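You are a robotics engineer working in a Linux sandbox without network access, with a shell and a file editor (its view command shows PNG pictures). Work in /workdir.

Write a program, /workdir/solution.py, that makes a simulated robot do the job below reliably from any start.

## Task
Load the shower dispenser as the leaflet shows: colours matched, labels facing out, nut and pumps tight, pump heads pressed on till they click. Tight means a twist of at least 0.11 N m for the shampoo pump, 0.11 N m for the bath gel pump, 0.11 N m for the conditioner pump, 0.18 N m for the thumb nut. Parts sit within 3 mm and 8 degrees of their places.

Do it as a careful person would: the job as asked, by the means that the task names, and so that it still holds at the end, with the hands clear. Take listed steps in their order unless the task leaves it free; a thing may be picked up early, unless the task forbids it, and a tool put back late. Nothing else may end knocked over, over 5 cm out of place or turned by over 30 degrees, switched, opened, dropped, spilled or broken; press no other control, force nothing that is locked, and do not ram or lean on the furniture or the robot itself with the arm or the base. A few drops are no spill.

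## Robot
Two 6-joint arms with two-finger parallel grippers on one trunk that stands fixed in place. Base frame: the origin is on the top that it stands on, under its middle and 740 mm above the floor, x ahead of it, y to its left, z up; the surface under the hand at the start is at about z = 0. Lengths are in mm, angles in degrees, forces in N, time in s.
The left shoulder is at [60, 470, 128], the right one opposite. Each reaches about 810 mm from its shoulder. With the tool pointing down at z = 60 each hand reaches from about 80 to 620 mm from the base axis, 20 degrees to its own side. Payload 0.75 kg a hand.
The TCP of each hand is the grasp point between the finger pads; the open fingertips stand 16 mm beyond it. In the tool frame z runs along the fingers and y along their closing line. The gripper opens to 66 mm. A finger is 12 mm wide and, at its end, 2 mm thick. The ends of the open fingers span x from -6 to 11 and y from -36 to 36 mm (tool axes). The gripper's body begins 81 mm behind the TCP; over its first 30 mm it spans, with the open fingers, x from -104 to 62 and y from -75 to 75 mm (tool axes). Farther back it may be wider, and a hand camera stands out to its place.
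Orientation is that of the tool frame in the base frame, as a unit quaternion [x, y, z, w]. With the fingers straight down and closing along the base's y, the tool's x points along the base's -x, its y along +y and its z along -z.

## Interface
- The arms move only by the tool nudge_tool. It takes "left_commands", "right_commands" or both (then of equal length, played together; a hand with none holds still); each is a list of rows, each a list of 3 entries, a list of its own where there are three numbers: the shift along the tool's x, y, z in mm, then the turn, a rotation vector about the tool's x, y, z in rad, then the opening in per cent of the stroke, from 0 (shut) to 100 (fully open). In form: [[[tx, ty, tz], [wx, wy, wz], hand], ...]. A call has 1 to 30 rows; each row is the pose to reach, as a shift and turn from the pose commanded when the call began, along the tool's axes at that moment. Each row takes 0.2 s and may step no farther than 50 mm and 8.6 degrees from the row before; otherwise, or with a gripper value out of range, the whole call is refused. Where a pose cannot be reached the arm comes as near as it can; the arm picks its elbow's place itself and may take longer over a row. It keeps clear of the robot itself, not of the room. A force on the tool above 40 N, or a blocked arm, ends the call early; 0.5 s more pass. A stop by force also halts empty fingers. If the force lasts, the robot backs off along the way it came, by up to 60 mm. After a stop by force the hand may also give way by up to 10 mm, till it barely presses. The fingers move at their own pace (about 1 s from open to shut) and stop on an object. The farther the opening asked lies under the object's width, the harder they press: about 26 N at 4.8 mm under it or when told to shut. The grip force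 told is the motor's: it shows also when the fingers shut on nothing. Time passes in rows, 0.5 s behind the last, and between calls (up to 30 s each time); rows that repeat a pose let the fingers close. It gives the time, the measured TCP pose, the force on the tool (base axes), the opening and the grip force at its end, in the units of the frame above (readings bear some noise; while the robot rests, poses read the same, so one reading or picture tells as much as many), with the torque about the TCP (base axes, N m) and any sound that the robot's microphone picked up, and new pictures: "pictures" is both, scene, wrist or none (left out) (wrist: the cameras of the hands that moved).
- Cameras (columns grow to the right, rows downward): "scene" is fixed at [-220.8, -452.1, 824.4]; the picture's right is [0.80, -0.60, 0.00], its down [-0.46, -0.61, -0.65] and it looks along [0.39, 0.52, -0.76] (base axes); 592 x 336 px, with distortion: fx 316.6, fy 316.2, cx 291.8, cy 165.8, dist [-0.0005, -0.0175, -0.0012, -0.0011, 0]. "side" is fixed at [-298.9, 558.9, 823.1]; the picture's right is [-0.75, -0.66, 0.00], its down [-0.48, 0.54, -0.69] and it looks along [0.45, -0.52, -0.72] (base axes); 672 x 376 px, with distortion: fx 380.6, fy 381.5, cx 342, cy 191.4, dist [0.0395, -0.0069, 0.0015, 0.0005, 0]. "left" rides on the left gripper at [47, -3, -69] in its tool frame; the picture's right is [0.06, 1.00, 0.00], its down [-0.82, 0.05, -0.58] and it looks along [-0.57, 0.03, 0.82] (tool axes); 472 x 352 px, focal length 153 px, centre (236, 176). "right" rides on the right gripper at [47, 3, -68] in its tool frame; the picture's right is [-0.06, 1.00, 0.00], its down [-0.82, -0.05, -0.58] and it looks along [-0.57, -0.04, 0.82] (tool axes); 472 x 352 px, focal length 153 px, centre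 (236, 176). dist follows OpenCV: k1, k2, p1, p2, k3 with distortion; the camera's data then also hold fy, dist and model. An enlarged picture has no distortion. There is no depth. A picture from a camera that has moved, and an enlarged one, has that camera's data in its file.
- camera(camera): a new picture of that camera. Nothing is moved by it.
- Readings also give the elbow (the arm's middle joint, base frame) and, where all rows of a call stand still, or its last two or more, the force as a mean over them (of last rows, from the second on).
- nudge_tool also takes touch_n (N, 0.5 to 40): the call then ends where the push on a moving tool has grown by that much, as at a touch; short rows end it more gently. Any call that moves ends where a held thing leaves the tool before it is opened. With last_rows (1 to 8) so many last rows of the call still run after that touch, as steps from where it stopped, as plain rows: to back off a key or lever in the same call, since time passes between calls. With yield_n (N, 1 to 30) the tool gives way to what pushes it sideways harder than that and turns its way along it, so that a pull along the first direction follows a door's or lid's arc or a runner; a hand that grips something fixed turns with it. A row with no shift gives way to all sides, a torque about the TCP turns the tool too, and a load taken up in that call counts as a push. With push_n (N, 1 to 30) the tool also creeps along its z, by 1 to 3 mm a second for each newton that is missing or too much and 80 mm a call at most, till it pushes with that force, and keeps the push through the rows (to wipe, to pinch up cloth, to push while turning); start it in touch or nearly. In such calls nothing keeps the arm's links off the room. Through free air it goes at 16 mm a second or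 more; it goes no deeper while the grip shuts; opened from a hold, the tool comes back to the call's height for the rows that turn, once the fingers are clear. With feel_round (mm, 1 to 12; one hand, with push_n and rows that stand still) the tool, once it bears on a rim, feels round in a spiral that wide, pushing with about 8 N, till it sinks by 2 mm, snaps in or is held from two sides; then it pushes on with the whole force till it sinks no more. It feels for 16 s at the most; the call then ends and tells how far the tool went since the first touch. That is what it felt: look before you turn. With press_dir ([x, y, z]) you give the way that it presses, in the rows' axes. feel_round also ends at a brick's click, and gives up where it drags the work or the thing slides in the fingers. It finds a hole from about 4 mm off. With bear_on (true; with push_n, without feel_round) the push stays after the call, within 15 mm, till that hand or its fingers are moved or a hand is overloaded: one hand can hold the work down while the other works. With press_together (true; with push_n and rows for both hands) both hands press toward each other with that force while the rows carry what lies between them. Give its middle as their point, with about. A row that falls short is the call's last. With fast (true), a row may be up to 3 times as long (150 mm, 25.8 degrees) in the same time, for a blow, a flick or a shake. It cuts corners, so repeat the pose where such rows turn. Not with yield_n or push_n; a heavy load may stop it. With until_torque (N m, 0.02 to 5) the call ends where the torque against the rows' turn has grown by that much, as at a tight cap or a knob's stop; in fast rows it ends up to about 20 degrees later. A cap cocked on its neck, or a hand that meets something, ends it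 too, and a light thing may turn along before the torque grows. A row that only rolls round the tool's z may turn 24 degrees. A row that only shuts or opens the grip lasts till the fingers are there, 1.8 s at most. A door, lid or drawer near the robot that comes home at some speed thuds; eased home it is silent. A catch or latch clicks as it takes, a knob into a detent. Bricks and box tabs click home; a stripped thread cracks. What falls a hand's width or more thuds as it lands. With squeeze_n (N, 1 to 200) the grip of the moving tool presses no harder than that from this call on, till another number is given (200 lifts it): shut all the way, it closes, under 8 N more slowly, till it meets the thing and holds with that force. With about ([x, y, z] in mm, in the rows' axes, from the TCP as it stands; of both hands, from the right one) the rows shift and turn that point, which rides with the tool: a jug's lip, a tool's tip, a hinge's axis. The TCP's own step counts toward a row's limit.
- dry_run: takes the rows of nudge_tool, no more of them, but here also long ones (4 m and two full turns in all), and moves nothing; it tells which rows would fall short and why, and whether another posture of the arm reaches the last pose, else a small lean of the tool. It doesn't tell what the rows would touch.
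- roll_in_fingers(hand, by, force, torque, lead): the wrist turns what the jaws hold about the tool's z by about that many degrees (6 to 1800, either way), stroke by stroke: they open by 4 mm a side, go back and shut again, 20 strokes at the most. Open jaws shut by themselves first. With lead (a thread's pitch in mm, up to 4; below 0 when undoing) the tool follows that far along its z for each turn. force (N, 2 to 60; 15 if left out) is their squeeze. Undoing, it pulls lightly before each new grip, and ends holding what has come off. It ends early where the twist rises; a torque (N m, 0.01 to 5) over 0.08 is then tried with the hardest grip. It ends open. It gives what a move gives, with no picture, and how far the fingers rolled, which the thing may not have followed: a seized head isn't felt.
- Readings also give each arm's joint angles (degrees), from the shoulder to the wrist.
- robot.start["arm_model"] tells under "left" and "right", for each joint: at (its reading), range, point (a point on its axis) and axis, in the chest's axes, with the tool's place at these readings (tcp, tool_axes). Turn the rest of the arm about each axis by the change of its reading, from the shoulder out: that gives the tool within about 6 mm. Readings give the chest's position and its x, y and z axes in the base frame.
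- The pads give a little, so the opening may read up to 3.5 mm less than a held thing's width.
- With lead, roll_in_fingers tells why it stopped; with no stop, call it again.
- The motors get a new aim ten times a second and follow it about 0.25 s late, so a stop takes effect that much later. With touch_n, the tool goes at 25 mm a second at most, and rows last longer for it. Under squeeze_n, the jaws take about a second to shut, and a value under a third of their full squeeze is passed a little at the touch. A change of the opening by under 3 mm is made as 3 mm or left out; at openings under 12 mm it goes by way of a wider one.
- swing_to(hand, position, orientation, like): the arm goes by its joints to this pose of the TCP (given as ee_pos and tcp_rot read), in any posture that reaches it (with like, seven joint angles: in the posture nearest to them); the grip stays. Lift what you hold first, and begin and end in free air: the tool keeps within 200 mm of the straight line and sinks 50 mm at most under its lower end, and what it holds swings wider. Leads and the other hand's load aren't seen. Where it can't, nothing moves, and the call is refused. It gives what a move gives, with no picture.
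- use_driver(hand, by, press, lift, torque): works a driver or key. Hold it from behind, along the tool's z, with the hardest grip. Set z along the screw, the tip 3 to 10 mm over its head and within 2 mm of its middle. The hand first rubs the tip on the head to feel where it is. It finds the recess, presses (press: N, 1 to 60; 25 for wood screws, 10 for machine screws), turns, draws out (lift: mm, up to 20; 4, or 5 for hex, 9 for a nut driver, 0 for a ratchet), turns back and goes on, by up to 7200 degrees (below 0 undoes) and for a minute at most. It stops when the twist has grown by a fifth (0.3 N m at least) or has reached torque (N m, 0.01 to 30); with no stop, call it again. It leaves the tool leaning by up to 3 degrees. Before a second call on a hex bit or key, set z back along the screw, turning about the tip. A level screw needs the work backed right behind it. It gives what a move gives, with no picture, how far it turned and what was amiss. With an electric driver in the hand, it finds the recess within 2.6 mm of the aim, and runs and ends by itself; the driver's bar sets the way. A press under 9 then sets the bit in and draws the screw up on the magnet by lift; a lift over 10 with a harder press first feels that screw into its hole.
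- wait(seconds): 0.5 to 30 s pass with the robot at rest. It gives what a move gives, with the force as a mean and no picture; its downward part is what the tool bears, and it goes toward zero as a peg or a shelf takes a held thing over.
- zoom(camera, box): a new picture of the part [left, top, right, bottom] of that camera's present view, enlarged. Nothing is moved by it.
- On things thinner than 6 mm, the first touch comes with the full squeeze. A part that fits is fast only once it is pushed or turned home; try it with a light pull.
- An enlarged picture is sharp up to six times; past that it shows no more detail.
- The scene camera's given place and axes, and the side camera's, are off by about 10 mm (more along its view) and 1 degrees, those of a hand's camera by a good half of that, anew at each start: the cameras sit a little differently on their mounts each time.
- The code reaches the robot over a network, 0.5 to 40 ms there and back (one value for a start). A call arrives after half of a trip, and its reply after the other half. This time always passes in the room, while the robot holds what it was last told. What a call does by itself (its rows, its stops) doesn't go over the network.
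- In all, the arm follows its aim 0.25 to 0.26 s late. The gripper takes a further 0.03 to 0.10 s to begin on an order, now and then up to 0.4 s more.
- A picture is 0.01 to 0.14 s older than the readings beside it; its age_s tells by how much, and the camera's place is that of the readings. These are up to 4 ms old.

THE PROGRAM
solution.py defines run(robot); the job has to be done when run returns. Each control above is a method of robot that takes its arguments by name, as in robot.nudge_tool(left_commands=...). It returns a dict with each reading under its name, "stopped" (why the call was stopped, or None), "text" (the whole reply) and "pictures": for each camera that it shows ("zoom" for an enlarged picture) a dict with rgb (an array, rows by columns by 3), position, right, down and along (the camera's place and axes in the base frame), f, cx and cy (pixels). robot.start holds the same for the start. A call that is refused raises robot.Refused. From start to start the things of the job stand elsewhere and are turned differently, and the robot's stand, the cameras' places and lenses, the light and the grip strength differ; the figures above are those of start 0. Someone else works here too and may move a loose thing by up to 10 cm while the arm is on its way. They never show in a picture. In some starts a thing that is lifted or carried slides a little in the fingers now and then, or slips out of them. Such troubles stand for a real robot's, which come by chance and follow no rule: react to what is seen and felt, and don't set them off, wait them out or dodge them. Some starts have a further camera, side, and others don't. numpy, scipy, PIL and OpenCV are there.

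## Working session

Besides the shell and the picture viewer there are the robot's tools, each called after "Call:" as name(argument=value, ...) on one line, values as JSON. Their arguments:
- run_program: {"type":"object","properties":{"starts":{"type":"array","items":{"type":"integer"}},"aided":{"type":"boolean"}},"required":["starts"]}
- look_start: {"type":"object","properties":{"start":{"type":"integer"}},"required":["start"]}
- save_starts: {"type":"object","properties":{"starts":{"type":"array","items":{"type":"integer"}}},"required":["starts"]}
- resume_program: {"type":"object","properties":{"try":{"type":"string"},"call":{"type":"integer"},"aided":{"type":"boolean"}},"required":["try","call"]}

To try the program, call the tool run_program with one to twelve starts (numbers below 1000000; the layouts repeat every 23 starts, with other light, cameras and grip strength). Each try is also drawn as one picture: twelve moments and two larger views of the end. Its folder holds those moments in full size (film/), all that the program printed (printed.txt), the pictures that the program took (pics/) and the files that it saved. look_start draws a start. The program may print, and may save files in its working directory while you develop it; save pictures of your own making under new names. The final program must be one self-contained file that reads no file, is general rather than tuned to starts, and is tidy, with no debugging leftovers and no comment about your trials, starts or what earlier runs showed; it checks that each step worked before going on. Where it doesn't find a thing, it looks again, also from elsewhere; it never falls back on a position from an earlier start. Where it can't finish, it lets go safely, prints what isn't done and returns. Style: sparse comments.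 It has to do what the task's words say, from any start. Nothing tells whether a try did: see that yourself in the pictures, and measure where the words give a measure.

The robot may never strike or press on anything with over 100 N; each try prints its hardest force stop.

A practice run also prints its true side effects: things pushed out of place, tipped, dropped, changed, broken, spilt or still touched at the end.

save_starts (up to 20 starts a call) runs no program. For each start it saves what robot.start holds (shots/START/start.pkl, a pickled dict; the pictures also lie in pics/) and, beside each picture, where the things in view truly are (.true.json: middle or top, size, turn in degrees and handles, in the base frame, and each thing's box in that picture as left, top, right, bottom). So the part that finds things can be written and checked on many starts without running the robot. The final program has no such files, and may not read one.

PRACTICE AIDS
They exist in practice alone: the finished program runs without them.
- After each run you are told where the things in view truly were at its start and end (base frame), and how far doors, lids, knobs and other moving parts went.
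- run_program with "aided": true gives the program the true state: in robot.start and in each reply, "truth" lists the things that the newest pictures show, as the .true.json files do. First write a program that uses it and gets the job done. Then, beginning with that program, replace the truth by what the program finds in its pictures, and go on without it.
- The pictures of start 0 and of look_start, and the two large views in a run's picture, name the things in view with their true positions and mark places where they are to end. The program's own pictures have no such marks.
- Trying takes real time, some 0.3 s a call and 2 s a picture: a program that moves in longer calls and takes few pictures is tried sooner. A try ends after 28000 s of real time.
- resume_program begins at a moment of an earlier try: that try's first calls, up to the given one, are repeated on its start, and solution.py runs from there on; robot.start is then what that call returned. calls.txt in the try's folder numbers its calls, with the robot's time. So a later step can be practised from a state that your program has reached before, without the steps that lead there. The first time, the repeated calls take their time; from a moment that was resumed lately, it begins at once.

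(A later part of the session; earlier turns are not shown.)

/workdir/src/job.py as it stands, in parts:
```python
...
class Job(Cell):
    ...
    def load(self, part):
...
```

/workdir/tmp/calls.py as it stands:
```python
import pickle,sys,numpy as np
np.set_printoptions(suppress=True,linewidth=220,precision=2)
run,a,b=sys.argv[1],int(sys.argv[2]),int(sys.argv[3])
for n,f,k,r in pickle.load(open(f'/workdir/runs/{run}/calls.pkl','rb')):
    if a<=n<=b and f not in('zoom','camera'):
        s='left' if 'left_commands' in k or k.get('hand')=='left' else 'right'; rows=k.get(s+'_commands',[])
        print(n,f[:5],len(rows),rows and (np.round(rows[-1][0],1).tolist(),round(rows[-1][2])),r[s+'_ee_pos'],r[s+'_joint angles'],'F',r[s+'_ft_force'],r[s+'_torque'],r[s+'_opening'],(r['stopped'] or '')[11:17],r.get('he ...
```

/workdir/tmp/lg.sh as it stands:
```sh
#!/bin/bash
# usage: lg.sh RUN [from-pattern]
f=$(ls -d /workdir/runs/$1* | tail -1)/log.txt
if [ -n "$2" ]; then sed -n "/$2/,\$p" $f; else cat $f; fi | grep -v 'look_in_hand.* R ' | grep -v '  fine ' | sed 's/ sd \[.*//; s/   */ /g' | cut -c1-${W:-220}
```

```bash
cd /workdir; W=200 tmp/lg.sh 022_start22 '> screw shampoo pump' | grep -E 'note|> screw|go ' | head -64 | cut -c1-150; python tmp/calls.py 022_start22 690 730 | cut -c1-190
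```

```text
 554 472.0 > screw shampoo pump
 555 476.7 < go right T([ 290. -450. 320.] y180 l180) q[ 5. -22. 94. 0. 107. 5.]
 556 480.1 < go left T([156.2 61.3 193.2] y103 l180) q[77. 12. 82. -0. 87. -0.]
 559 481.0 < go left T([156.2 61.3 160.2] y103 l180) q[77. 13. 87. -0. 81. -0.]
 575 497.2 note screw 299.39 299.39 tq -0.04 s6 0.23 F [0.1, -1.6, 3.1] [160.0, 59.0, 92.0] [23.0, 161.0] 89.0 0
 582 508.7 note screw 299.52 598.91 tq -0.03 s6 0.19 F [-1.4, -1.2, 3.0] [160.0, 59.0, 90.0] [21.0, 159.0] 150.0 0
 589 520.2 note screw 299.59 898.5 tq 0.03 s6 0.31 F [-3.1, 6.6, 0.7] [160.0, 59.0, 87.0] [18.0, 156.0] 212.0 0
 596 531.2 note screw 260.76 1159.26 tq -0.31 s6 0.00 F [2.3, -1.0, 0.7] [160.0, 59.0, 85.0] [16.0, 154.0] -43.0 0
 603 539.1 note screw 11.57 1159.26 tq -0.19 s6 0.00 F [1.4, -7.1, 1.0] [160.0, 60.0, 85.0] [16.0, 154.0] -35.0 0
 610 544.8 note screw 11.18 1159.26 tq -0.3 s6 0.00 F [0.8, -4.4, -1.1] [160.0, 60.0, 85.0] [16.0, 154.0] -40.0 0
 616 550.9 note screw 3 tq 0.19 s6 1.39 F [-1.0, -0.1, -0.2] [160.0, 60.0, 85.0] [16.0, 154.0] -40.0 0
 617 551.6 note screw 6 tq 0.28 s6 1.94 F [0.0, 3.4, 0.0] [160.0, 60.0, 85.0] [16.0, 154.0] -40.0 0
 618 552.4 note screw 9 tq 0.36 s6 2.28 F [-1.5, 2.6, -0.6] [160.0, 60.0, 85.0] [16.0, 154.0] -42.0 0
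 623 558.2 < go left T([124. 54.4 247.3] y179 l150) q[ 95. 11. 78. -30. 93. 92.]
 625 558.2 note check 0.47 [-0.49 0.62 0.82] [ 0.94 0.43 -0. ] tq -0.18 s6 -0.42 F [0.5, -1.4, -5.5] [160.0, 60.0, 85.0] [16.0, 154.0] -42.0 0
 626 562.0 < go left T([290. 450. 320.] y180 l180) q[ 5. -22. 94. -0. 107. 5.]
 627 564.3 < go right T([ 236.8 -161.9 264. ] y-120 l180) q[60. 0. 83. -0. 97. -0.]
 630 567.3 < go right T([ 215.9 -203.5 179.7] y-116 l180) q[ 60. -8. 109. -0. 79. -5.]
 647 580.7 < go right T([155.4 3.7 275.4] y-105 l180) q[ 78. 31. 36. 0. 113. 4.]
 673 592.8 note slide_in 11.15 11.23 tq 0.01 s6 -0.29 F [0.0, 4.4, 11.0] [161.0, 0.0, 95.0] [25.0, 164.0] 10.0 0
 674 593.6 note slide_in 8.0 11.19 tq -0.01 s6 -0.29 F [0.5, 6.7, 16.3] [161.0, 1.0, 94.0] [25.0, 164.0] 10.0 0
 674 593.6 > let_go right 45
 680 599.6 < go right T([129.8 6.1 250.7] y-179 l150) q[ 93. 25. 57. -30. 98. 87.]
 682 599.6 note check 0.5 [ 0.82 -0.19 1.17] [-0.71 0.36 0. ] tq 0.13 s6 -0.16 F [0.5, 2.0, -5.2] [161.0, 0.0, 95.0] [26.0, 164.0] 10.0 0
 682 599.6 > screw bath gel pump
 683 602.9 < go right T([154.8 1.9 193.2] y-101 l180) q[78. 25. 61. 0. 93. -0.]
 686 603.9 < go right T([154.8 1.9 160.2] y-101 l180) q[78. 25. 67. 0. 87. -0.]
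 707 622.7 note screw 299.43 299.43 tq 0.06 s6 -0.67 F [-0.6, 2.8, 0.4] [160.0, 0.0, 92.0] [23.0, 161.0] 71.0 0
 714 634.5 note screw 299.19 598.62 tq 0.06 s6 -0.99 F [-1.4, -2.7, -0.3] [160.0, 0.0, 90.0] [20.0, 159.0] 131.0 0
 721 646.1 note screw 299.27 897.89 tq 0.05 s6 -0.81 F [-1.3, -0.9, 0.8] [160.0, 0.0, 87.0] [18.0, 156.0] 194.0 0
 728 654.4 note screw 4.45 897.89 tq -0.06 s6 0.00 F [-0.4, -0.7, 0.0] [160.0, 0.0, 87.0] [18.0, 156.0] 196.0 0
 735 660.3 note screw 9.88 897.89 tq 0.0 s6 0.00 F [0.0, -2.4, 1.4] [160.0, 0.0, 87.0] [18.0, 156.0] 207.0 0
 742 666.1 note screw 17.81 897.89 tq -0.01 s6 0.00 F [0.4, 1.4, 0.6] [160.0, 0.0, 87.0] [18.0, 156.0] 199.0 0
 754 679.8 note screw 62.28 900.47 tq -0.19 s6 0.00 F [-1.2, -5.0, 0.0] [160.0, 0.0, 87.0] [18.0, 156.0] 200.0 0
 761 686.0 note screw 11.69 900.47 tq -0.02 s6 0.00 F [0.2, -1.7, 0.4] [160.0, 0.0, 87.0] [18.0, 156.0] 202.0 0
 768 691.6 note screw 5.84 900.47 tq 0.02 s6 0.00 F [-0.8, -4.2, 0.8] [160.0, 0.0, 87.0] [18.0, 156.0] 204.0 0
 780 705.5 note screw 71.02 912.11 tq -0.24 s6 0.00 F [1.0, 9.0, 5.4] [160.0, 0.0, 87.0] [18.0, 156.0] 192.0 0
 787 711.8 note screw 7.6 912.11 tq -0.02 s6 0.00 F [0.6, 6.9, 3.3] [160.0, 0.0, 87.0] [18.0, 156.0] 202.0 0
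 794 717.5 note screw 11.43 912.11 tq -0.24 s6 0.00 F [-0.9, -4.9, -0.1] [160.0, 0.0, 87.0] [18.0, 156.0] 199.0 0
 806 731.1 note screw 67.29 919.84 tq -0.19 s6 0.00 F [1.4, 6.2, 3.6] [160.0, 1.0, 87.0] [18.0, 156.0] 203.0 0
 813 737.9 note screw 14.01 919.84 tq -0.14 s6 0.00 F [1.3, 5.0, 1.9] [160.0, 0.0, 87.0] [18.0, 156.0] 204.0 0
 820 745.2 note screw 111.6 1031.44 tq 0.04 s6 0.00 F [-0.3, -3.3, -0.1] [160.0, 0.0, 86.0] [17.0, 155.0] 120.0 0
 827 752.0 note screw 13.23 1031.44 tq -0.26 s6 0.00 F [0.6, -0.5, 0.6] [160.0, 0.0, 86.0] [17.0, 156.0] 117.0 0
 834 757.7 note screw 10.87 1031.44 tq -0.01 s6 0.00 F [2.5, 10.5, 5.0] [160.0, 0.0, 87.0] [17.0, 156.0] 129.0 0
 840 763.7 note screw 3 tq 0.02 s6 -0.38 F [-1.9, -4.6, -0.2] [160.0, 0.0, 87.0] [18.0, 156.0] 127.0 0
 841 764.4 note screw 6 tq 0.04 s6 -0.66 F [-2.0, -13.1, 0.0] [160.0, 0.0, 87.0] [18.0, 156.0] 124.0 0
 842 765.1 note screw 9 tq 0.03 s6 -0.29 F [1.0, 0.3, -0.4] [160.0, 0.0, 87.0] [17.0, 156.0] 121.0 0
 843 765.9 note screw 12 tq 0.06 s6 -0.37 F [0.2, 0.6, 0.7] [160.0, 0.0, 86.0] [17.0, 156.0] 118.0 0
 844 766.6 note screw 15 tq 0.05 s6 -0.55 F [-0.7, -5.3, -0.3] [160.0, 0.0, 86.0] [17.0, 155.0] 115.0 0
 845 767.3 note screw 18 tq 0.07 s6 -0.26 F [-0.2, 0.0, 1.1] [160.0, 0.0, 86.0] [17.0, 155.0] 112.0 0
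 846 768.0 note screw 21 tq 0.06 s6 -0.60 F [0.0, -0.5, 0.9] [160.0, 0.0, 86.0] [17.0, 155.0] 109.0 0
 847 768.8 note screw 24 tq 0.07 s6 -0.58 F [0.9, 0.4, 0.7] [160.0, 0.0, 86.0] [17.0, 155.0] 106.0 0
 848 769.5 note screw 27 tq 0.07 s6 -0.66 F [0.6, 0.2, 0.6] [160.0, 0.0, 86.0] [17.0, 155.0] 103.0 0
 849 770.2 note screw 30 tq 0.04 s6 -0.46 F [-0.8, -5.6, -0.3] [160.0, 0.0, 86.0] [17.0, 155.0] 100.0 0
 853 774.1 > screw bath gel pump
 854 775.5 < go right T([154.8 1.9 184.6] y-101 l180) q[79. 26. 63. -0. 92. 0.]
 857 776.6 < go right T([154.8 1.9 151.6] y-101 l180) q[79. 25. 68. -0. 86. -0.]
 871 787.7 note screw 34.9 1066.34 tq -0.04 s6 0.00 F [1.7, 4.5, 0.4] [160.0, 0.0, 86.0] [17.0, 155.0] 88.0 0
 878 793.6 note screw 11.68 1066.34 tq -0.02 s6 0.00 F [1.7, 6.2, 0.1] [160.0, 0.0, 86.0] [17.0, 155.0] 101.0 0
 885 799.3 note screw 7.12 1066.34 tq 0.01 s6 0.00 F [0.7, 1.2, -0.2] [160.0, 0.0, 86.0] [17.0, 155.0] 116.0 0
 897 812.3 note screw 10.62 1006.87 tq 0.0 s6 0.00 F [-0.1, -0.9, -0.1] [160.0, 0.0, 87.0] [18.0, 156.0] 181.0 0
 904 818.0 note screw 8.73 1006.87 tq -0.01 s6 0.00 F [1.0, 3.6, -1.4] [160.0, 0.0, 87.0] [18.0, 156.0] 190.0 0
 911 823.7 note screw 7.38 1006.87 tq -0.18 s6 0.00 F [0.3, -1.7, -0.1] [160.0, 0.0, 87.0] [18.0, 156.0] 197.0 0
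 923 837.1 note screw 67.48 1014.95 tq -0.2 s6 0.00 F [-2.1, -5.2, -1.1] [160.0, 0.0, 87.0] [18.0, 156.0] 201.0 0
690 nudge 1 ([0.3, 0.4, -0.0], 61) [158.8, 8.4, 158.2] [78.7, 25.3, 0.0, 67.8, -0.8, 85.0, -0.3] F [1.7, 2.8, 1.8] [-0.1, -0.04, -0.02] 39.9  
691 nudge 1 ([0.4, -0.0, 0.0], 61) [157.0, 7.6, 158.0] [78.9, 25.3, 0.0, 67.8, -0.8, 85.3, -0.1] F [-0.8, -5.8, -1.5] [0.24, 0.01, 0.02] 39.9  
692 nudge 1 ([-2.9, 0.0, -3.8], 61) [157.1, 8.1, 158.2] [78.9, 25.3, 0.0, 67.7, -0.9, 85.2, -0.3] F [-2.2, -10.2, -3.9] [0.04, -0.09, -0.01] 39.9  
693 nudge 2 ([3.6, -1.2, 20.0], 61) [157.0, 7.7, 145.2] [78.9, 25.3, 0.0, 70.2, -0.9, 82.6, -0.3] F [0.8, 4.1, 4.6] [-0.23, 0.12, 0.0] 39.9  
694 nudge 1 ([-2.2, 0.9, -5.0], 61) [157.4, 8.2, 145.7] [78.9, 25.4, 0.0, 70.0, -1.0, 82.7, -0.2] F [0.2, -0.9, 0.4] [-0.21, 0.13, -0.01] 39.9  
695 nudge 1 ([-0.7, -1.0, -1.6], 61) [155.4, 8.7, 145.6] [79.0, 25.4, 0.0, 70.0, -0.6, 82.7, -0.3] F [-1.8, -6.2, -2.7] [0.11, -0.09, -0.01] 39.9  
696 nudge 1 ([-1.3, -0.0, -1.7], 61) [155.6, 10.2, 150.2] [78.9, 25.4, 0.0, 69.1, -0.4, 83.2, -0.4] F [-2.6, -12.9, -3.2] [0.2, -0.13, 0.01] 39.9  
697 nudge 1 ([2.1, 0.5, 5.9], 61) [155.8, 10.4, 148.7] [78.8, 25.6, 0.0, 69.1, -0.2, 83.2, -0.6] F [-1.6, -4.7, 1.2] [0.14, -0.12, -0.02] 39.9  
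698 nudge 1 ([0.7, -0.0, 1.4], 61) [156.3, 7.9, 144.0] [78.6, 26.2, 0.0, 69.0, 0.1, 84.0, -0.6] F [-3.6, -13.9, -4.2] [0.22, -0.15, 0.02] 39.9  
699 nudge 1 ([-1.4, 0.4, -4.6], 61) [158.3, 8.6, 145.7] [78.8, 26.2, 0.0, 68.6, -1.0, 84.2, -0.2] F [-3.4, -11.0, -3.8] [0.27, 0.03, -0.01] 39.9  
700 nudge 1 ([-0.1, 0.1, -1.5], 61) [158.5, 8.5, 146.5] [78.8, 26.2, 0.0, 68.5, -1.1, 84.3, -0.2] F [-2.4, -11.1, -3.8] [0.27, 0.02, -0.03] 39.9  
701 nudge 1 ([-0.7, 0.4, -0.7], 61) [158.3, 9.3, 148.6] [78.9, 26.2, 0.0, 68.0, -1.1, 84.6, -0.2] F [-2.2, -12.8, -5.0] [0.25, 0.03, 0.03] 39.9  
702 nudge 1 ([0.0, 0.0, 0.0], 58) [158.3, 9.7, 149.7] [78.9, 26.3, 0.0, 67.8, -1.1, 84.7, -0.1] F [-2.6, -13.6, -4.0] [0.26, 0.04, 0.05] 39.9  
703 nudge 1 ([2.4, -2.2, 1.5], 58) [158.1, 10.2, 144.2] [78.9, 26.3, 0.0, 68.9, -1.1, 83.4, 0.1] F [2.7, 12.2, 3.1] [-0.26, -0.02, -0.01] 39.9  
704 nudge 7 ([0.0, 0.0, 0.0], 58) [157.7, 9.6, 142.7] [78.9, 26.2, 0.0, 69.2, -1.1, 83.2, -149.8] F [2.8, 12.2, 2.1] [-0.2, 0.11, 0.02] 39.9  
705 nudge 1 ([0.0, 0.0, 0.0], 0) [155.6, 10.4, 142.6] [79.1, 26.2, 0.0, 69.3, -0.9, 83.0, -150.1] F [1.4, 13.2, 2.3] [-0.08, 0.06, -0.01] 29.3  
706 nudge 1 ([-0.1, 0.0, 3.5], 0) [155.6, 10.5, 142.6] [79.1, 26.0, 0.0, 69.6, -0.9, 82.5, -150.2] F [1.5, 12.6, 8.2] [-0.36, 0.09, 0.01] 29.3  
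707 nudge 16 ([0.0, 0.0, 0.0], 0) [153.2, 9.9, 140.5] [79.3, 25.9, 0.0, 70.3, -0.8, 82.0, 149.3] F [-0.6, 2.8, 0.4] [-0.23, 0.31, 0.06] 29.3  
708 nudge 1 ([0.0, 0.0, -1.0], 0) [153.2, 10.0, 140.4] [79.3, 25.9, 0.0, 70.3, -0.8, 82.0, 149.5] F [0.2, 1.5, 0.5] [0.1, 0.22, 0.05] 29.3  
709 nudge 1 ([0.0, 0.0, 0.0], 58) [155.5, 9.0, 140.4] [79.1, 25.8, 0.0, 70.3, -0.9, 82.1, 149.5] F [-0.4, 2.7, -1.4] [0.25, 0.06, 0.02] 38.2  
710 nudge 1 ([0.0, 0.0, 0.0], 58) [155.6, 9.0, 140.5] [79.1, 25.8, 0.0, 70.3, -0.9, 82.2, 149.5] F [-0.8, 2.6, -1.5] [0.25, -0.01, -0.02] 38.2  
711 nudge 14 ([0.0, 0.0, 0.0], 58) [156.9, 8.4, 142.3] [79.0, 25.8, 0.0, 70.0, -1.1, 82.7, -150.0] F [1.0, 4.6, 1.6] [-0.23, 0.14, 0.01] 38.2  
712 nudge 1 ([0.0, 0.0, 0.0], 0) [155.4, 10.1, 142.3] [79.1, 25.8, 0.0, 70.0, -1.0, 82.2, -150.2] F [1.2, 9.9, 3.3] [-0.15, 0.02, 0.01] 29.3  
713 nudge 1 ([-0.1, 0.0, 3.5], 0) [155.5, 10.5, 142.2] [79.1, 25.8, 0.0, 70.0, -1.0, 82.0, -150.2] F [1.5, 12.9, 7.8] [-0.4, 0.02, -0.02] 29.3  
714 nudge 16 ([0.0, 0.0, 0.0], 0) [152.9, 10.0, 139.8] [79.4, 25.7, 0.0, 70.6, -0.8, 81.7, 149.0] F [-1.4, -2.7, -0.3] [-0.19, 0.22, 0.06] 29.3  
715 nudge 1 ([0.0, 0.0, -1.0], 0) [152.9, 10.0, 139.8] [79.4, 25.7, 0.0, 70.6, -0.8, 81.7, 149.1] F [-1.6, -4.7, -0.2] [0.26, 0.05, 0.03] 29.3  
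716 nudge 1 ([0.0, 0.0, 0.0], 58) [156.4, 9.5, 139.9] [79.0, 25.7, 0.0, 70.6, -1.0, 81.7, 149.4] F [0.3, 2.3, -0.4] [0.02, 0.04, 0.01] 38.2  
717 nudge 1 ([0.0, 0.0, 0.0], 58) [156.5, 9.4, 140.0] [79.0, 25.7, 0.0, 70.6, -1.0, 81.7, 149.4] F [0.7, 1.9, 0.2] [0.07, 0.04, -0.01] 38.2  
718 nudge 14 ([0.0, 0.0, 0.0], 58) [157.4, 8.7, 140.1] [78.9, 25.7, 0.0, 70.5, -1.0, 81.9, -150.0] F [0.9, 0.2, -0.2] [0.03, 0.1, 0.01] 38.2  
719 nudge 1 ([0.0, 0.0, 0.0], 0) [154.9, 9.4, 140.1] [79.2, 25.7, 0.0, 70.5, -1.1, 81.8, -150.1] F [-1.0, -1.3, 0.2] [0.15, 0.06, 0.0] 29.6  
720 nudge 1 ([-0.1, 0.0, 3.5], 0) [155.1, 9.9, 140.1] [79.2, 25.7, 0.0, 70.5, -1.1, 81.7, -150.0] F [1.9, 9.9, 6.6] [-0.34, 0.15, 0.03] 29.6  
721 nudge 16 ([0.0, 0.0, 0.0], 0) [153.2, 9.7, 137.9] [79.4, 25.7, 0.0, 71.0, -1.0, 81.3, 149.2] F [-1.3, -0.9, 0.8] [-0.28, 0.18, 0.05] 29.4  
722 nudge 1 ([0.0, 0.0, -1.0], 0) [153.2, 9.7, 137.9] [79.4, 25.8, 0.0, 71.0, -1.0, 81.3, 149.3] F [-2.0, -3.0, -0.1] [0.24, 0.07, 0.06] 29.4  
723 nudge 1 ([0.0, 0.0, 0.0], 58) [156.5, 8.8, 137.7] [79.1, 25.7, 0.0, 71.0, -1.1, 81.3, 149.6] F [-0.8, 2.2, -0.1] [0.05, 0.08, 0.01] 38.6  
724 nudge 1 ([0.0, 0.0, 0.0], 58) [156.5, 8.8, 137.7] [79.0, 25.7, 0.0, 71.0, -1.1, 81.3, 149.6] F [0.7, 3.5, 0.2] [0.05, 0.05, -0.01] 38.6  
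725 nudge 14 ([0.0, 0.0, 0.0], 58) [157.1, 7.7, 137.8] [79.0, 25.7, 0.0, 70.9, -1.1, 81.7, -149.8] F [-0.4, -2.1, -0.5] [-0.22, 0.12, -0.03] 38.6  
726 nudge 1 ([0.0, 0.0, 0.0], 0) [155.0, 9.8, 138.0] [79.2, 25.7, 0.0, 70.9, -1.0, 81.3, -150.1] F [1.4, 7.1, 2.9] [-0.32, 0.07, -0.05] 29.6  
727 nudge 1 ([-0.1, 0.0, 3.5], 0) [155.3, 10.2, 137.9] [79.2, 25.7, 0.0, 71.0, -1.0, 81.0, -150.5] F [0.8, 10.3, 8.2] [-0.39, 0.01, -0.03] 29.6  
728 nudge 16 ([0.0, 0.0, 0.0], 0) [157.5, 11.3, 138.0] [79.0, 25.7, 0.0, 71.0, -1.0, 80.6, -145.7] F [-0.4, -0.7, 0.0] [-0.19, -0.12, -0.06] 28.9 row 2  
729 nudge 1 ([0.0, 0.0, 0.0], 58) [156.5, 10.1, 137.9] [79.0, 25.7, 0.0, 70.9, -1.0, 81.0, -145.9] F [-0.6, -4.1, -0.5] [0.27, 0.06, 0.0] 38.8  
730 swing 0 [] [156.7, 9.6, 137.9] [79.0, 25.7, 0.0, 70.9, -1.1, 81.2, -145.9] F [0.1, 0.6, 1.4] [-0.21, 0.1, 0.01] 38.8  
```

```bash
cd /workdir; W=200 tmp/lg.sh 022_start22 '> screw shampoo pump' | grep -E 'note|> screw' | sed -n 52,80p | cut -c1-150; python tmp/calls.py 022_start22 985 1008 | cut -c1-190;  python tmp/calls.py 022_start22 586 612 | cut -c1-190
```

```text
 937 849.3 note screw 21.81 1036.76 tq -0.04 s6 0.00 F [1.9, 5.7, 0.8] [160.0, 0.0, 87.0] [18.0, 156.0] 196.0 0
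 944 855.0 note screw 9.69 1036.76 tq 0.01 s6 0.00 F [0.4, 0.1, 0.2] [160.0, 0.0, 87.0] [18.0, 156.0] 200.0 0
 951 860.8 note screw 15.92 1036.76 tq -0.03 s6 0.00 F [-0.5, -0.9, 0.2] [160.0, 0.0, 87.0] [18.0, 156.0] 199.0 0
 963 874.7 note screw 60.98 1038.06 tq -0.24 s6 0.00 F [-1.3, 2.5, 2.9] [160.0, 1.0, 87.0] [18.0, 156.0] 198.0 0
 970 880.8 note screw 8.81 1038.06 tq 0.01 s6 0.00 F [-0.7, -0.2, 0.5] [160.0, 0.0, 87.0] [18.0, 156.0] 201.0 0
 977 886.7 note screw 22.83 1060.89 tq -0.07 s6 0.00 F [0.9, 1.5, -0.1] [160.0, 0.0, 87.0] [18.0, 156.0] 203.0 0
 984 892.7 note screw 19.47 1060.89 tq 0.0 s6 0.00 F [-0.2, -1.5, -0.1] [160.0, 0.0, 87.0] [18.0, 156.0] 198.0 0
 991 898.4 note screw 7.9 1060.89 tq -0.05 s6 0.00 F [0.7, -1.4, 0.0] [160.0, 0.0, 87.0] [18.0, 156.0] 200.0 0
 997 904.6 note screw 3 tq 0.04 s6 -0.49 F [-0.9, -3.4, 0.9] [160.0, 0.0, 87.0] [18.0, 156.0] 197.0 0
 998 905.3 note screw 6 tq 0.13 s6 -0.97 F [0.9, 4.5, 4.6] [160.0, 0.0, 87.0] [18.0, 156.0] 195.0 0
 999 906.0 note screw 9 tq 0.09 s6 -0.46 F [0.3, 3.0, 2.2] [160.0, 0.0, 87.0] [18.0, 156.0] 192.0 0
1000 906.7 note screw 12 tq 0.04 s6 -0.21 F [-2.5, -8.9, 0.7] [160.0, 0.0, 87.0] [18.0, 156.0] 188.0 0
1001 907.5 note screw 15 tq 0.06 s6 -0.68 F [-0.7, -4.2, 0.1] [160.0, 0.0, 87.0] [18.0, 156.0] 186.0 0
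1002 908.2 note screw 18 tq 0.05 s6 -0.38 F [-1.0, -7.1, -0.1] [160.0, 0.0, 87.0] [18.0, 156.0] 183.0 0
1003 909.0 note screw 21 tq 0.0 s6 -0.49 F [-0.6, -1.5, 0.0] [160.0, 0.0, 87.0] [18.0, 156.0] 180.0 0
1004 909.7 note screw 24 tq 0.06 s6 -0.37 F [-2.0, -12.9, -0.6] [160.0, 0.0, 87.0] [18.0, 156.0] 177.0 0
1005 910.5 note screw 27 tq 0.25 s6 -1.61 F [1.9, 5.7, 6.2] [160.0, 0.0, 87.0] [18.0, 156.0] 175.0 0
1006 911.2 note screw 30 tq 0.28 s6 -1.70 F [-1.0, -4.1, 0.6] [160.0, 0.0, 87.0] [18.0, 156.0] 175.0 0
1013 915.7 note check 0.52 [-0.4 -0.33 3.37] [-0.55 0.87 0. ] tq 0.15 s6 -0.40 F [0.7, 2.0, -5.6] [160.0, 0.0, 87.0] [18.0, 156.0] 175.0 0
985 nudge 1 ([0.0, 0.0, 0.0], 58) [155.1, 9.2, 139.7] [79.2, 25.6, 0.0, 70.9, -1.1, 81.4, -130.6] F [-0.4, -4.2, -1.4] [0.13, -0.09, 0.03] 39.1  
986 swing 0 [] [155.1, 9.3, 139.8] [79.2, 25.6, 0.0, 70.8, -1.1, 81.4, -130.6] F [-0.1, -3.8, -0.7] [0.15, -0.09, 0.03] 39.1  
987 nudge 1 ([-0.9, -0.1, 0.9], 58) [155.1, 9.3, 139.8] [79.2, 25.6, 0.0, 70.8, -1.1, 81.4, -130.6] F [1.9, 6.7, 1.4] [-0.13, -0.08, 0.02] 39.1  
988 nudge 1 ([0.0, 0.0, 0.0], 58) [155.4, 8.0, 139.9] [79.2, 25.6, 0.0, 70.8, -1.2, 81.8, -149.7] F [-0.5, -2.0, -0.4] [-0.14, -0.04, -0.03] 39.1  
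989 nudge 1 ([0.0, 0.0, 0.0], 0) [153.7, 8.8, 140.1] [79.4, 25.6, 0.0, 70.8, -1.3, 81.8, -149.8] F [0.1, -2.2, -0.1] [0.08, 0.04, -0.03] 29.8  
990 nudge 1 ([-0.1, 0.0, 3.5], 0) [153.9, 9.2, 140.0] [79.4, 25.6, 0.0, 70.8, -1.3, 81.6, -149.8] F [1.0, 7.7, 9.0] [-0.42, 0.11, -0.04] 29.8  
991 nudge 16 ([0.0, 0.0, 0.0], 0) [155.0, 9.8, 139.7] [79.3, 25.5, 0.0, 70.9, -1.2, 81.3, -141.9] F [0.7, -1.4, 0.0] [0.06, -0.1, -0.05] 29.3 row 3  
992 nudge 1 ([0.0, 0.0, 0.0], 58) [154.7, 9.9, 139.7] [79.3, 25.5, 0.0, 70.9, -1.1, 81.3, -142.2] F [-0.1, -2.3, -0.4] [0.18, -0.09, -0.01] 38.2  
993 swing 0 [] [155.1, 9.8, 139.7] [79.3, 25.5, 0.0, 70.9, -1.2, 81.3, -142.2] F [0.0, -0.5, 0.0] [-0.01, 0.1, 0.02] 38.2  
994 nudge 1 ([-0.9, 0.5, 0.9], 58) [154.8, 9.6, 139.7] [79.3, 25.5, 0.0, 70.9, -1.2, 81.3, -142.2] F [0.3, 1.1, -0.6] [0.19, -0.17, -0.01] 38.2  
995 nudge 7 ([0.0, -0.0, 0.0], 58) [154.5, 7.8, 140.1] [79.3, 25.5, 0.0, 70.9, -1.1, 81.9, -0.2] F [-1.0, -5.9, -1.9] [0.13, 0.04, -0.01] 38.2  
996 nudge 1 ([0.0, 0.0, 0.0], 0) [153.7, 8.2, 139.9] [79.4, 25.5, 0.0, 70.9, -1.2, 81.9, 0.0] F [-0.9, -0.5, -0.4] [-0.05, 0.09, -0.01] 29.8  
997 nudge 1 ([0.0, 0.0, 0.0], 0) [153.7, 8.1, 139.9] [79.3, 25.5, 0.0, 70.9, -1.0, 81.9, 2.5] F [-0.9, -3.4, 0.9] [-0.05, -0.12, 0.04] 29.8  
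998 nudge 1 ([0.0, 0.0, 0.0], 0) [153.9, 8.4, 139.9] [79.3, 25.5, 0.0, 70.9, -1.1, 81.8, 5.0] F [0.9, 4.5, 4.6] [-0.39, 0.01, 0.13] 29.8  
999 nudge 1 ([0.0, 0.0, 0.0], 0) [153.8, 8.3, 139.9] [79.4, 25.5, 0.0, 70.9, -1.1, 81.9, 8.5] F [0.3, 3.0, 2.2] [-0.33, 0.03, 0.09] 29.8  
1000 nudge 1 ([0.0, 0.0, 0.0], 0) [153.6, 8.3, 139.9] [79.4, 25.6, 0.0, 70.9, -1.1, 81.9, 11.8] F [-2.5, -8.9, 0.7] [0.31, -0.05, 0.04] 29.8  
1001 nudge 1 ([0.0, 0.0, 0.0], 0) [153.7, 8.3, 139.9] [79.3, 25.6, 0.0, 70.9, -1.0, 81.9, 14.3] F [-0.7, -4.2, 0.1] [-0.02, -0.23, 0.06] 29.8  
1002 nudge 1 ([0.0, 0.0, 0.0], 0) [153.6, 8.3, 139.8] [79.4, 25.6, 0.0, 70.8, -1.1, 81.9, 17.6] F [-1.0, -7.1, -0.1] [0.27, 0.11, 0.05] 29.8  
1003 nudge 1 ([0.0, 0.0, 0.0], 0) [153.7, 8.5, 139.8] [79.3, 25.6, 0.0, 70.8, -1.0, 81.9, 20.5] F [-0.6, -1.5, 0.0] [-0.09, -0.03, 0.0] 29.8  
1004 nudge 1 ([0.0, 0.0, 0.0], 0) [153.5, 8.4, 139.8] [79.4, 25.6, 0.0, 70.7, -1.1, 82.0, 23.6] F [-2.0, -12.9, -0.6] [0.36, -0.03, 0.06] 29.8  
1005 nudge 1 ([0.0, 0.0, 0.0], 0) [153.5, 8.6, 139.7] [79.4, 25.7, 0.0, 70.7, -1.1, 81.9, 25.4] F [1.9, 5.7, 6.2] [-0.35, 0.13, 0.25] 29.8  
1006 nudge 1 ([0.0, 0.0, 0.0], 0) [153.5, 8.6, 139.8] [79.4, 25.6, 0.0, 70.7, -1.0, 81.9, 28.3] F [-1.0, -4.1, 0.6] [-0.04, -0.05, 0.28] 29.8  
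1007 nudge 1 ([0.0, 0.0, 0.0], 58) [154.1, 8.5, 139.7] [79.4, 25.7, 0.0, 70.7, -1.2, 81.9, 29.8] F [-0.8, -5.8, -2.4] [0.1, 0.09, 0.02] 38.8  
1008 nudge 3 ([-2.1, -0.0, -53.4], 58) [154.5, 9.7, 181.7] [79.4, 25.6, 0.0, 62.8, -1.2, 90.0, 29.8] F [-0.2, 0.8, -5.8] [0.19, -0.03, -0.04] 38.8  
586 nudge 14 ([0.0, 0.0, 0.0], 58) [155.3, 61.6, 146.3] [74.3, 12.4, 0.0, 89.7, 5.5, 77.0, 149.3] F [-0.4, -0.3, 0.8] [0.31, 0.02, -0.02] 38.2  
587 nudge 1 ([0.0, 0.0, 0.0], 0) [152.8, 61.4, 146.2] [74.7, 12.4, 0.0, 89.7, 5.5, 77.1, 149.9] F [-2.7, 6.0, 0.8] [-0.21, 0.01, 0.01] 29.3  
588 nudge 1 ([-0.2, -0.3, 3.5], 0) [152.8, 61.4, 146.1] [74.7, 12.4, 0.0, 89.7, 5.5, 77.1, 150.0] F [-1.1, 1.7, 7.6] [0.48, 0.11, -0.07] 29.3  
589 nudge 16 ([0.0, 0.0, 0.0], 0) [153.0, 61.3, 143.8] [74.5, 12.5, 0.0, 90.1, 5.8, 76.6, -149.7] F [-3.1, 6.6, 0.7] [-0.12, 0.16, 0.03] 29.3  
590 nudge 1 ([-0.0, 0.1, -1.0], 0) [153.0, 61.3, 143.8] [74.5, 12.5, 0.0, 90.1, 5.8, 76.6, -149.9] F [-2.8, 9.6, 0.1] [-0.44, 0.08, 0.07] 29.3  
591 nudge 1 ([0.0, 0.0, 0.0], 58) [154.2, 61.0, 143.6] [74.4, 12.5, 0.0, 90.1, 5.5, 76.5, -149.9] F [-2.7, 5.4, -1.8] [-0.3, -0.01, 0.04] 38.2  
592 nudge 1 ([0.0, 0.0, 0.0], 58) [154.3, 60.9, 143.7] [74.4, 12.5, 0.0, 90.1, 5.5, 76.5, -149.9] F [-1.8, 5.6, -3.0] [-0.31, -0.03, 0.07] 38.2  
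593 nudge 14 ([0.0, 0.0, 0.0], 58) [154.8, 60.9, 144.1] [74.4, 12.5, 0.0, 90.0, 5.4, 76.6, 149.4] F [-0.3, 1.3, 0.7] [0.34, 0.02, -0.03] 38.2  
594 nudge 1 ([0.0, 0.0, 0.0], 0) [152.3, 60.5, 143.8] [74.8, 12.6, 0.0, 90.0, 5.5, 76.6, 149.8] F [-2.1, 4.6, 0.3] [-0.11, 0.1, -0.01] 29.4  
595 nudge 1 ([-0.2, -0.3, 3.5], 0) [152.4, 60.4, 143.8] [74.8, 12.6, 0.0, 90.0, 5.5, 76.6, 149.9] F [0.6, -2.2, 9.6] [0.41, 0.15, -0.05] 29.4  
596 nudge 16 ([0.0, 0.0, 0.0], 0) [159.6, 60.5, 141.7] [73.9, 12.7, 0.0, 90.3, 5.3, 75.7, -110.9] F [2.3, -1.0, 0.7] [-0.32, -0.16, -0.31] 28.1 row 16 
597 nudge 1 ([0.0, 0.0, 0.0], 58) [154.9, 61.7, 141.9] [74.3, 12.7, 0.0, 90.3, 5.6, 76.4, -109.0] F [0.1, -1.1, -0.7] [-0.02, -0.08, 0.01] 38.0  
598 swing 0 [] [154.9, 61.7, 141.9] [74.3, 12.7, 0.0, 90.3, 5.6, 76.4, -109.0] F [-1.4, 2.0, -1.9] [-0.14, -0.14, 0.01] 38.0  
599 nudge 1 ([-1.4, 1.2, 0.9], 58) [153.7, 61.2, 141.8] [74.5, 12.7, 0.0, 90.3, 5.5, 76.3, -109.0] F [1.0, -3.4, 1.1] [0.32, 0.15, -0.01] 38.0  
600 nudge 12 ([0.0, 0.0, 0.0], 58) [153.5, 61.0, 142.0] [74.5, 12.7, 0.0, 90.2, 5.6, 76.3, 149.5] F [0.9, 0.3, 0.0] [0.13, -0.01, -0.05] 38.0  
601 nudge 1 ([0.0, 0.0, 0.0], 0) [152.5, 61.4, 141.8] [74.7, 12.7, 0.0, 90.2, 5.5, 76.5, 149.8] F [0.0, 4.5, 0.1] [-0.23, 0.15, -0.01] 29.8  
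602 nudge 1 ([-0.2, -0.3, 3.5], 0) [152.5, 61.4, 141.7] [74.7, 12.7, 0.0, 90.2, 5.5, 76.5, 149.8] F [0.3, 0.5, 6.6] [0.32, 0.21, -0.06] 29.8  
603 nudge 16 ([0.0, 0.0, 0.0], 0) [148.7, 55.1, 141.8] [75.2, 12.8, 0.0, 90.1, 5.9, 75.2, 138.2] F [1.4, -7.1, 1.0] [0.23, 0.18, -0.19] 27.6 row 3  
604 nudge 1 ([0.0, 0.0, 0.0], 58) [152.1, 58.2, 141.5] [74.7, 12.8, 0.0, 90.1, 5.9, 75.8, 139.7] F [1.5, -5.1, 0.4] [-0.31, -0.04, -0.01] 38.6  
605 swing 0 [] [151.7, 58.4, 141.6] [74.7, 12.8, 0.0, 90.1, 6.0, 75.9, 139.6] F [-0.3, -0.6, 0.7] [0.22, 0.04, -0.05] 38.6  
606 nudge 1 ([-2.7, -0.3, 0.1], 58) [152.3, 58.3, 141.5] [74.7, 12.8, 0.0, 90.1, 5.9, 75.8, 139.6] F [0.0, -1.7, -1.3] [-0.27, -0.01, 0.04] 38.6  
607 nudge 1 ([0.0, 0.0, 0.0], 58) [152.7, 59.6, 141.6] [74.6, 12.8, 0.0, 90.1, 5.7, 76.1, 149.5] F [0.0, 1.0, -1.4] [-0.3, -0.01, 0.02] 38.6  
608 nudge 1 ([0.0, 0.0, 0.0], 0) [152.2, 60.3, 141.6] [74.7, 12.8, 0.0, 90.1, 5.7, 76.4, 150.0] F [-0.9, 3.4, 0.0] [-0.15, 0.14, -0.02] 29.1  
609 nudge 1 ([-0.2, -0.3, 3.5], 0) [152.2, 60.3, 141.6] [74.7, 12.8, 0.0, 90.2, 5.7, 76.3, 150.0] F [0.5, -5.0, 9.6] [0.36, 0.16, -0.01] 29.1  
610 nudge 16 ([0.0, 0.0, 0.0], 0) [149.3, 55.5, 141.6] [75.2, 12.8, 0.0, 90.1, 5.9, 75.3, 138.8] F [0.8, -4.4, -1.1] [0.36, 0.42, -0.3] 27.9 row 3  
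611 nudge 1 ([0.0, 0.0, 0.0], 58) [151.2, 58.3, 141.5] [74.8, 12.8, 0.0, 90.1, 5.8, 76.0, 140.8] F [0.0, 0.1, 0.0] [-0.36, -0.06, 0.05] 37.8  
612 swing 0 [] [150.5, 58.7, 141.7] [74.8, 12.8, 0.0, 90.1, 6.0, 76.1, 140.8] F [-1.5, 2.7, -1.2] [-0.05, -0.13, 0.01] 37.8  
```

```bash
cd /workdir; W=200 tmp/lg.sh 022_start22 '> screw shampoo pump' | head -12;  W=200 tmp/lg.sh 022_start22 '^ 66[5-9] ' | head -34; python tmp/calls.py 022_start22 560 570 | cut -c1-150;  python tmp/calls.py 022_start22 668 689 | cut -c1-150; python - <<'E'
import sys,pickle; sys.path[:0]=['src']
from dev import *
j,n=pickle.load(open('runs/022_start22/ck_pump_green.pkl','rb'))
for a in j.arms: print(deg(a.offset),gap(a.mount,a.given_mount)*[1,1,1,57,57,57])
print(j.calib.x[24:],[(p.name,p.fitted[:3,3]) for p in j.parts.values() if p.fitted is not None])
E
```

```text
 554 472.0 > screw shampoo pump
 555 476.7 < go right T([ 290. -450. 320.] y180 l180) q[ 5. -22. 94. 0. 107. 5.]
 556 480.1 < go left T([156.2 61.3 193.2] y103 l180) q[77. 12. 82. -0. 87. -0.]
 558 480.1 fit#225 view None 0.93 n766 [-0.1 -0.2 0.4 | -0.0 -0.1 -0.0]
 559 481.0 < go left T([156.2 61.3 160.2] y103 l180) q[77. 13. 87. -0. 81. -0.]
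 561 481.0 fit#226 view None 0.94 n785 [-0.0 -0.4 0.3 | 0.0 -0.1 0.0]
 563 482.7 < settle True [-0.9 0.1 0.6 | 0.2 -0.4 -0.1]
 569 487.4 < settle True [0.0 -0.3 0.4 | 0.4 -0.4 0.4]
 570 488.2 < set_opening 38.4 -> 39.9 0N
 573 491.9 < set_opening 0.0 -> 29.1 27N
 575 497.2 note screw 299.39 299.39 tq -0.04 s6 0.23 F [0.1, -1.6, 3.1] [160.0, 59.0, 92.0] [23.0, 161.0] 89.0 0
 577 498.9 < set_opening 38.4 -> 39.1 0N
 667 589.5 fit#249 look_in_hand orange 0.55 n725 [-0.7 -1.5 1.8 | 2.7 -0.2 0.1]
 667 589.5 fit#251 home None 0.87 n714 [-0.0 0.6 0.3 | 0.2 0.0 -0.1]
 667 589.5 fit#252 home orange 0.00 n0 [0.0 0.0 0.0 | 0.0 0.0 0.0]
 667 589.5 < home miss [-1.1 1.0 -26.2 | -0.2 -0.0 -0.1] hold T([ 1.7 0. 19.3] y-120 l180) op 29.8
 669 591.4 < settle True [-0.3 0.2 0.8 | -0.1 -0.1 -0.2]
 672 591.4 fit#253 look_in_hand orange 0.61 n795 [-0.8 -2.8 3.3 | -0.3 1.1 -0.0]
 672 591.4 fit#255 home None 0.88 n701 [0.2 -0.2 0.2 | -0.4 0.0 -0.1]
 672 591.4 fit#256 home orange 0.00 n0 [0.0 0.0 0.0 | 0.0 0.0 0.0]
 672 591.4 < home miss [-0.1 -0.1 -16.4 | -0.3 -0.1 -0.3] hold T([ 1.8 0. 19.2] y-120 l180) op 29.8
 672 591.4 > slide_in right T([154.8 4.6 139.4] y-105 l180)
 673 592.8 note slide_in 11.15 11.23 tq 0.01 s6 -0.29 F [0.0, 4.4, 11.0] [161.0, 0.0, 95.0] [25.0, 164.0] 10.0 0
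 674 593.6 note slide_in 8.0 11.19 tq -0.01 s6 -0.29 F [0.5, 6.7, 16.3] [161.0, 1.0, 94.0] [25.0, 164.0] 10.0 0
 674 593.6 < slide_in True
 674 593.6 > let_go right 45
 676 595.4 < set_opening 38.4 -> 37.8 0N
 677 596.5 > check right bath gel pump 9.5
 679 596.5 fit#257 view None 0.82 n945 [-0.5 0.5 0.5 | -0.0 0.1 -0.1]
 680 599.6 < go right T([129.8 6.1 250.7] y-179 l150) q[ 93. 25. 57. -30. 98. 87.]
 682 599.6 fit#258 view None 0.85 n1348 [-1.1 -1.0 0.4 | 0.0 0.0 -0.3]
 682 599.6 fit#259 check orange 0.50 n704 [0.8 -0.2 1.2 | -0.7 0.4 0.0]
 682 599.6 note check 0.5 [ 0.82 -0.19 1.17] [-0.71 0.36 0. ] tq 0.13 s6 -0.16 F [0.5, 2.0, -5.2] [161.0, 0.0, 95.0] [26.0, 164.0] 10.0 0
 682 599.6 > screw bath gel pump
 683 602.9 < go right T([154.8 1.9 193.2] y-101 l180) q[78. 25. 61. 0. 93. -0.]
 685 602.9 fit#260 view None 0.91 n734 [-0.8 0.3 -0.1 | -0.2 -0.1 -0.1]
 686 603.9 < go right T([154.8 1.9 160.2] y-101 l180) q[78. 25. 67. 0. 87. -0.]
 688 603.9 fit#261 view None 0.89 n631 [-0.5 1.0 -0.2 | -0.2 -0.2 -0.2]
 692 607.0 < settle False [-2.6 0.8 1.1 | -0.0 -0.1 0.0]
 701 613.8 < settle False [-3.8 -0.4 -1.4 | 0.7 -0.0 0.1]
 702 614.5 < set_opening 38.4 -> 39.9 0N
 705 618.1 < set_opening 0.0 -> 29.3 27N
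 707 622.7 note screw 299.43 299.43 tq 0.06 s6 -0.67 F [-0.6, 2.8, 0.4] [160.0, 0.0, 92.0] [23.0, 161.0] 71.0 0
 709 624.6 < set_opening 38.4 -> 38.2 0N
 712 629.6 < set_opening 0.0 -> 29.3 27N
 714 634.5 note screw 299.19 598.62 tq 0.06 s6 -0.99 F [-1.4, -2.7, -0.3] [160.0, 0.0, 90.0] [20.0, 159.0] 131.0 0
562 nudge 1 ([-3.9, -0.7, -7.0], 61) [154.3, 60.4, 161.5] [74.3, 12.1, 0.0, 87.3, 5.9, 79.9, 1.1] F [-3.1, 6.7, -3.5] [-0.22, -0.11, 0.03] 39.9  
563 nudge 1 ([0.3, -0.4, -1.3], 61) [154.0, 60.3, 162.2] [74.3, 12.1, 0.0, 87.1, 6.1, 80.0, 1.3] F [-2.7, 8.4, -3.9] [-0.29, -0.17, 0.01] 39.9  
564 nudge 3 ([3.7, 3.3, 20.0], 61) [156.2, 62.3, 148.4] [74.3, 12.6, 0.0, 89.0, 5.4, 78.2, 1.6] F [0.6, -1.0, 3.9] [0.25, 0.17, -0.04] 39.9  
565 nudge 1 ([-0.5, -2.7, -10.5], 61) [154.9, 61.5, 147.8] [74.4, 12.6, 0.0, 89.2, 5.4, 77.8, 1.7] F [2.7, -7.3, -0.3] [0.21, -0.01, -0.05] 39.9  
566 nudge 1 ([-0.8, 0.9, -3.1], 61) [153.9, 60.5, 150.4] [74.4, 12.3, 0.0, 89.2, 5.8, 77.6, 1.4] F [2.9, -10.1, -0.8] [0.16, -0.05, -0.01] 39.9  
567 nudge 1 ([0.1, -0.0, 3.7], 61) [154.0, 60.0, 150.0] [74.3, 12.2, 0.0, 89.2, 5.9, 77.4, 1.4] F [0.6, -1.9, -2.5] [-0.24, -0.16, 0.04] 39.9  
568 nudge 1 ([0.6, -0.1, 0.1], 61) [154.0, 60.0, 150.1] [74.3, 12.2, 0.0, 89.3, 6.0, 77.4, 1.4] F [0.3, -5.4, -0.5] [-0.13, -0.13, 0.03] 39.9  
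569 nudge 1 ([0.4, 0.0, -0.0], 61) [153.2, 60.7, 150.4] [74.3, 12.2, 0.0, 89.3, 6.1, 77.6, 0.8] F [0.4, -3.6, -1.9] [-0.3, -0.15, 0.06] 39.9  
570 nudge 1 ([0.0, 0.0, 0.0], 58) [153.1, 60.8, 150.4] [74.3, 12.2, 0.0, 89.3, 6.1, 77.6, 0.8] F [0.6, -1.6, -1.9] [-0.29, -0.17, 0.06] 39.9  
668 nudge 1 ([-0.4, 0.4, 15.7], 0) [155.3, 10.6, 155.5] [79.1, 25.6, 0.0, 67.8, -0.9, 84.5, 3.5] F [0.1, 4.3, 10.9] [-0.34, 0.23, 0.01] 29.8  
669 nudge 1 ([0.1, 0.3, -3.1], 0) [155.1, 10.6, 155.2] [79.1, 25.6, 0.0, 67.9, -0.7, 84.5, 3.5] F [-1.3, -3.3, 1.1] [0.22, -0.07, 0.02] 29.8  
673 nudge 2 ([0.4, -0.6, 9.2], 0) [154.8, 10.7, 150.0] [79.1, 25.7, 0.0, 68.6, -0.8, 83.7, 3.8] F [0.0, 4.4, 11.0] [-0.33, 0.24, 0.01] 29.8  
674 nudge 1 ([0.1, 0.0, 3.1], 0) [154.9, 10.8, 150.0] [79.1, 25.5, 0.0, 69.0, -0.8, 83.2, 3.8] F [0.5, 6.7, 16.3] [-0.33, 0.24, -0.01] 29.8  
675 nudge 2 ([-1.7, -0.5, -11.8], 0) [154.9, 10.8, 150.1] [79.2, 25.5, 0.0, 69.0, -0.8, 83.2, 3.8] F [0.7, 7.9, 7.1] [-0.32, 0.18, -0.02] 29.8  
676 nudge 1 ([0.0, 0.0, 0.0], 58) [156.9, 10.8, 150.1] [79.0, 25.5, 0.0, 69.0, -1.0, 83.1, 3.8] F [0.5, 5.2, 2.9] [-0.17, 0.13, -0.01] 37.8  
677 nudge 3 ([-3.6, -1.0, -47.2], 58) [158.3, 10.9, 192.6] [78.8, 25.4, 0.0, 61.0, -1.0, 91.1, 3.4] F [-1.8, -8.1, -5.6] [0.21, -0.1, -0.03] 37.8  
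680 nudge 11 ([4.1, 25.2, -63.1], 100) [131.6, 13.5, 246.7] [93.7, 24.5, 0.0, 57.5, -31.1, 96.2, 87.2] F [0.5, 2.0, -5.2] [0.19, 0.08, 0.13] 65.9  
683 nudge 12 ([15.2, -10.3, 76.4], 61) [159.7, 8.2, 192.6] [78.5, 25.1, 0.0, 61.5, -0.7, 91.2, -0.7] F [0.5, 0.5, 2.6] [0.22, -0.1, -0.01] 39.9  
686 nudge 1 ([0.2, 1.4, 31.7], 61) [159.3, 7.9, 159.2] [78.5, 25.3, 0.0, 67.6, -0.7, 85.3, -0.7] F [1.6, 4.7, 3.6] [-0.15, 0.1, -0.01] 40.1  
689 nudge 1 ([-1.4, 1.9, -2.8], 61) [159.0, 8.3, 158.2] [78.7, 25.3, 0.0, 67.8, -0.8, 85.0, -0.1] F [-0.4, 0.6, 2.2] [-0.26, 0.09, 0.02] 39.9  
[ 2.25  0.62 -0.63 -5.73  0.65 -1.5 ] [-0.03  9.04  3.35 -0.13  0.06  0.04]
[-0.44  0.17 -0.44  0.79  2.19  0.23] [ 3.09 -4.79 -5.52  0.09  0.07  0.44]
[154.9    2.13  -0.01] [('shampoo bottle', array([ 0.94, 59.22,  7.99])), ('bath gel bottle', array([ 0.04, -0.02,  8.  ])), ('conditioner bottle', array([  0.29, -60.09,   8.  ])), ('shampoo pump', array([  0.45,  59.83, 119.69])), ('yoke', array([  0.49,   0.58, 113.5 ])), ('nut', array([ 52.2 ,  -0.12, 118.5 ]))]
```

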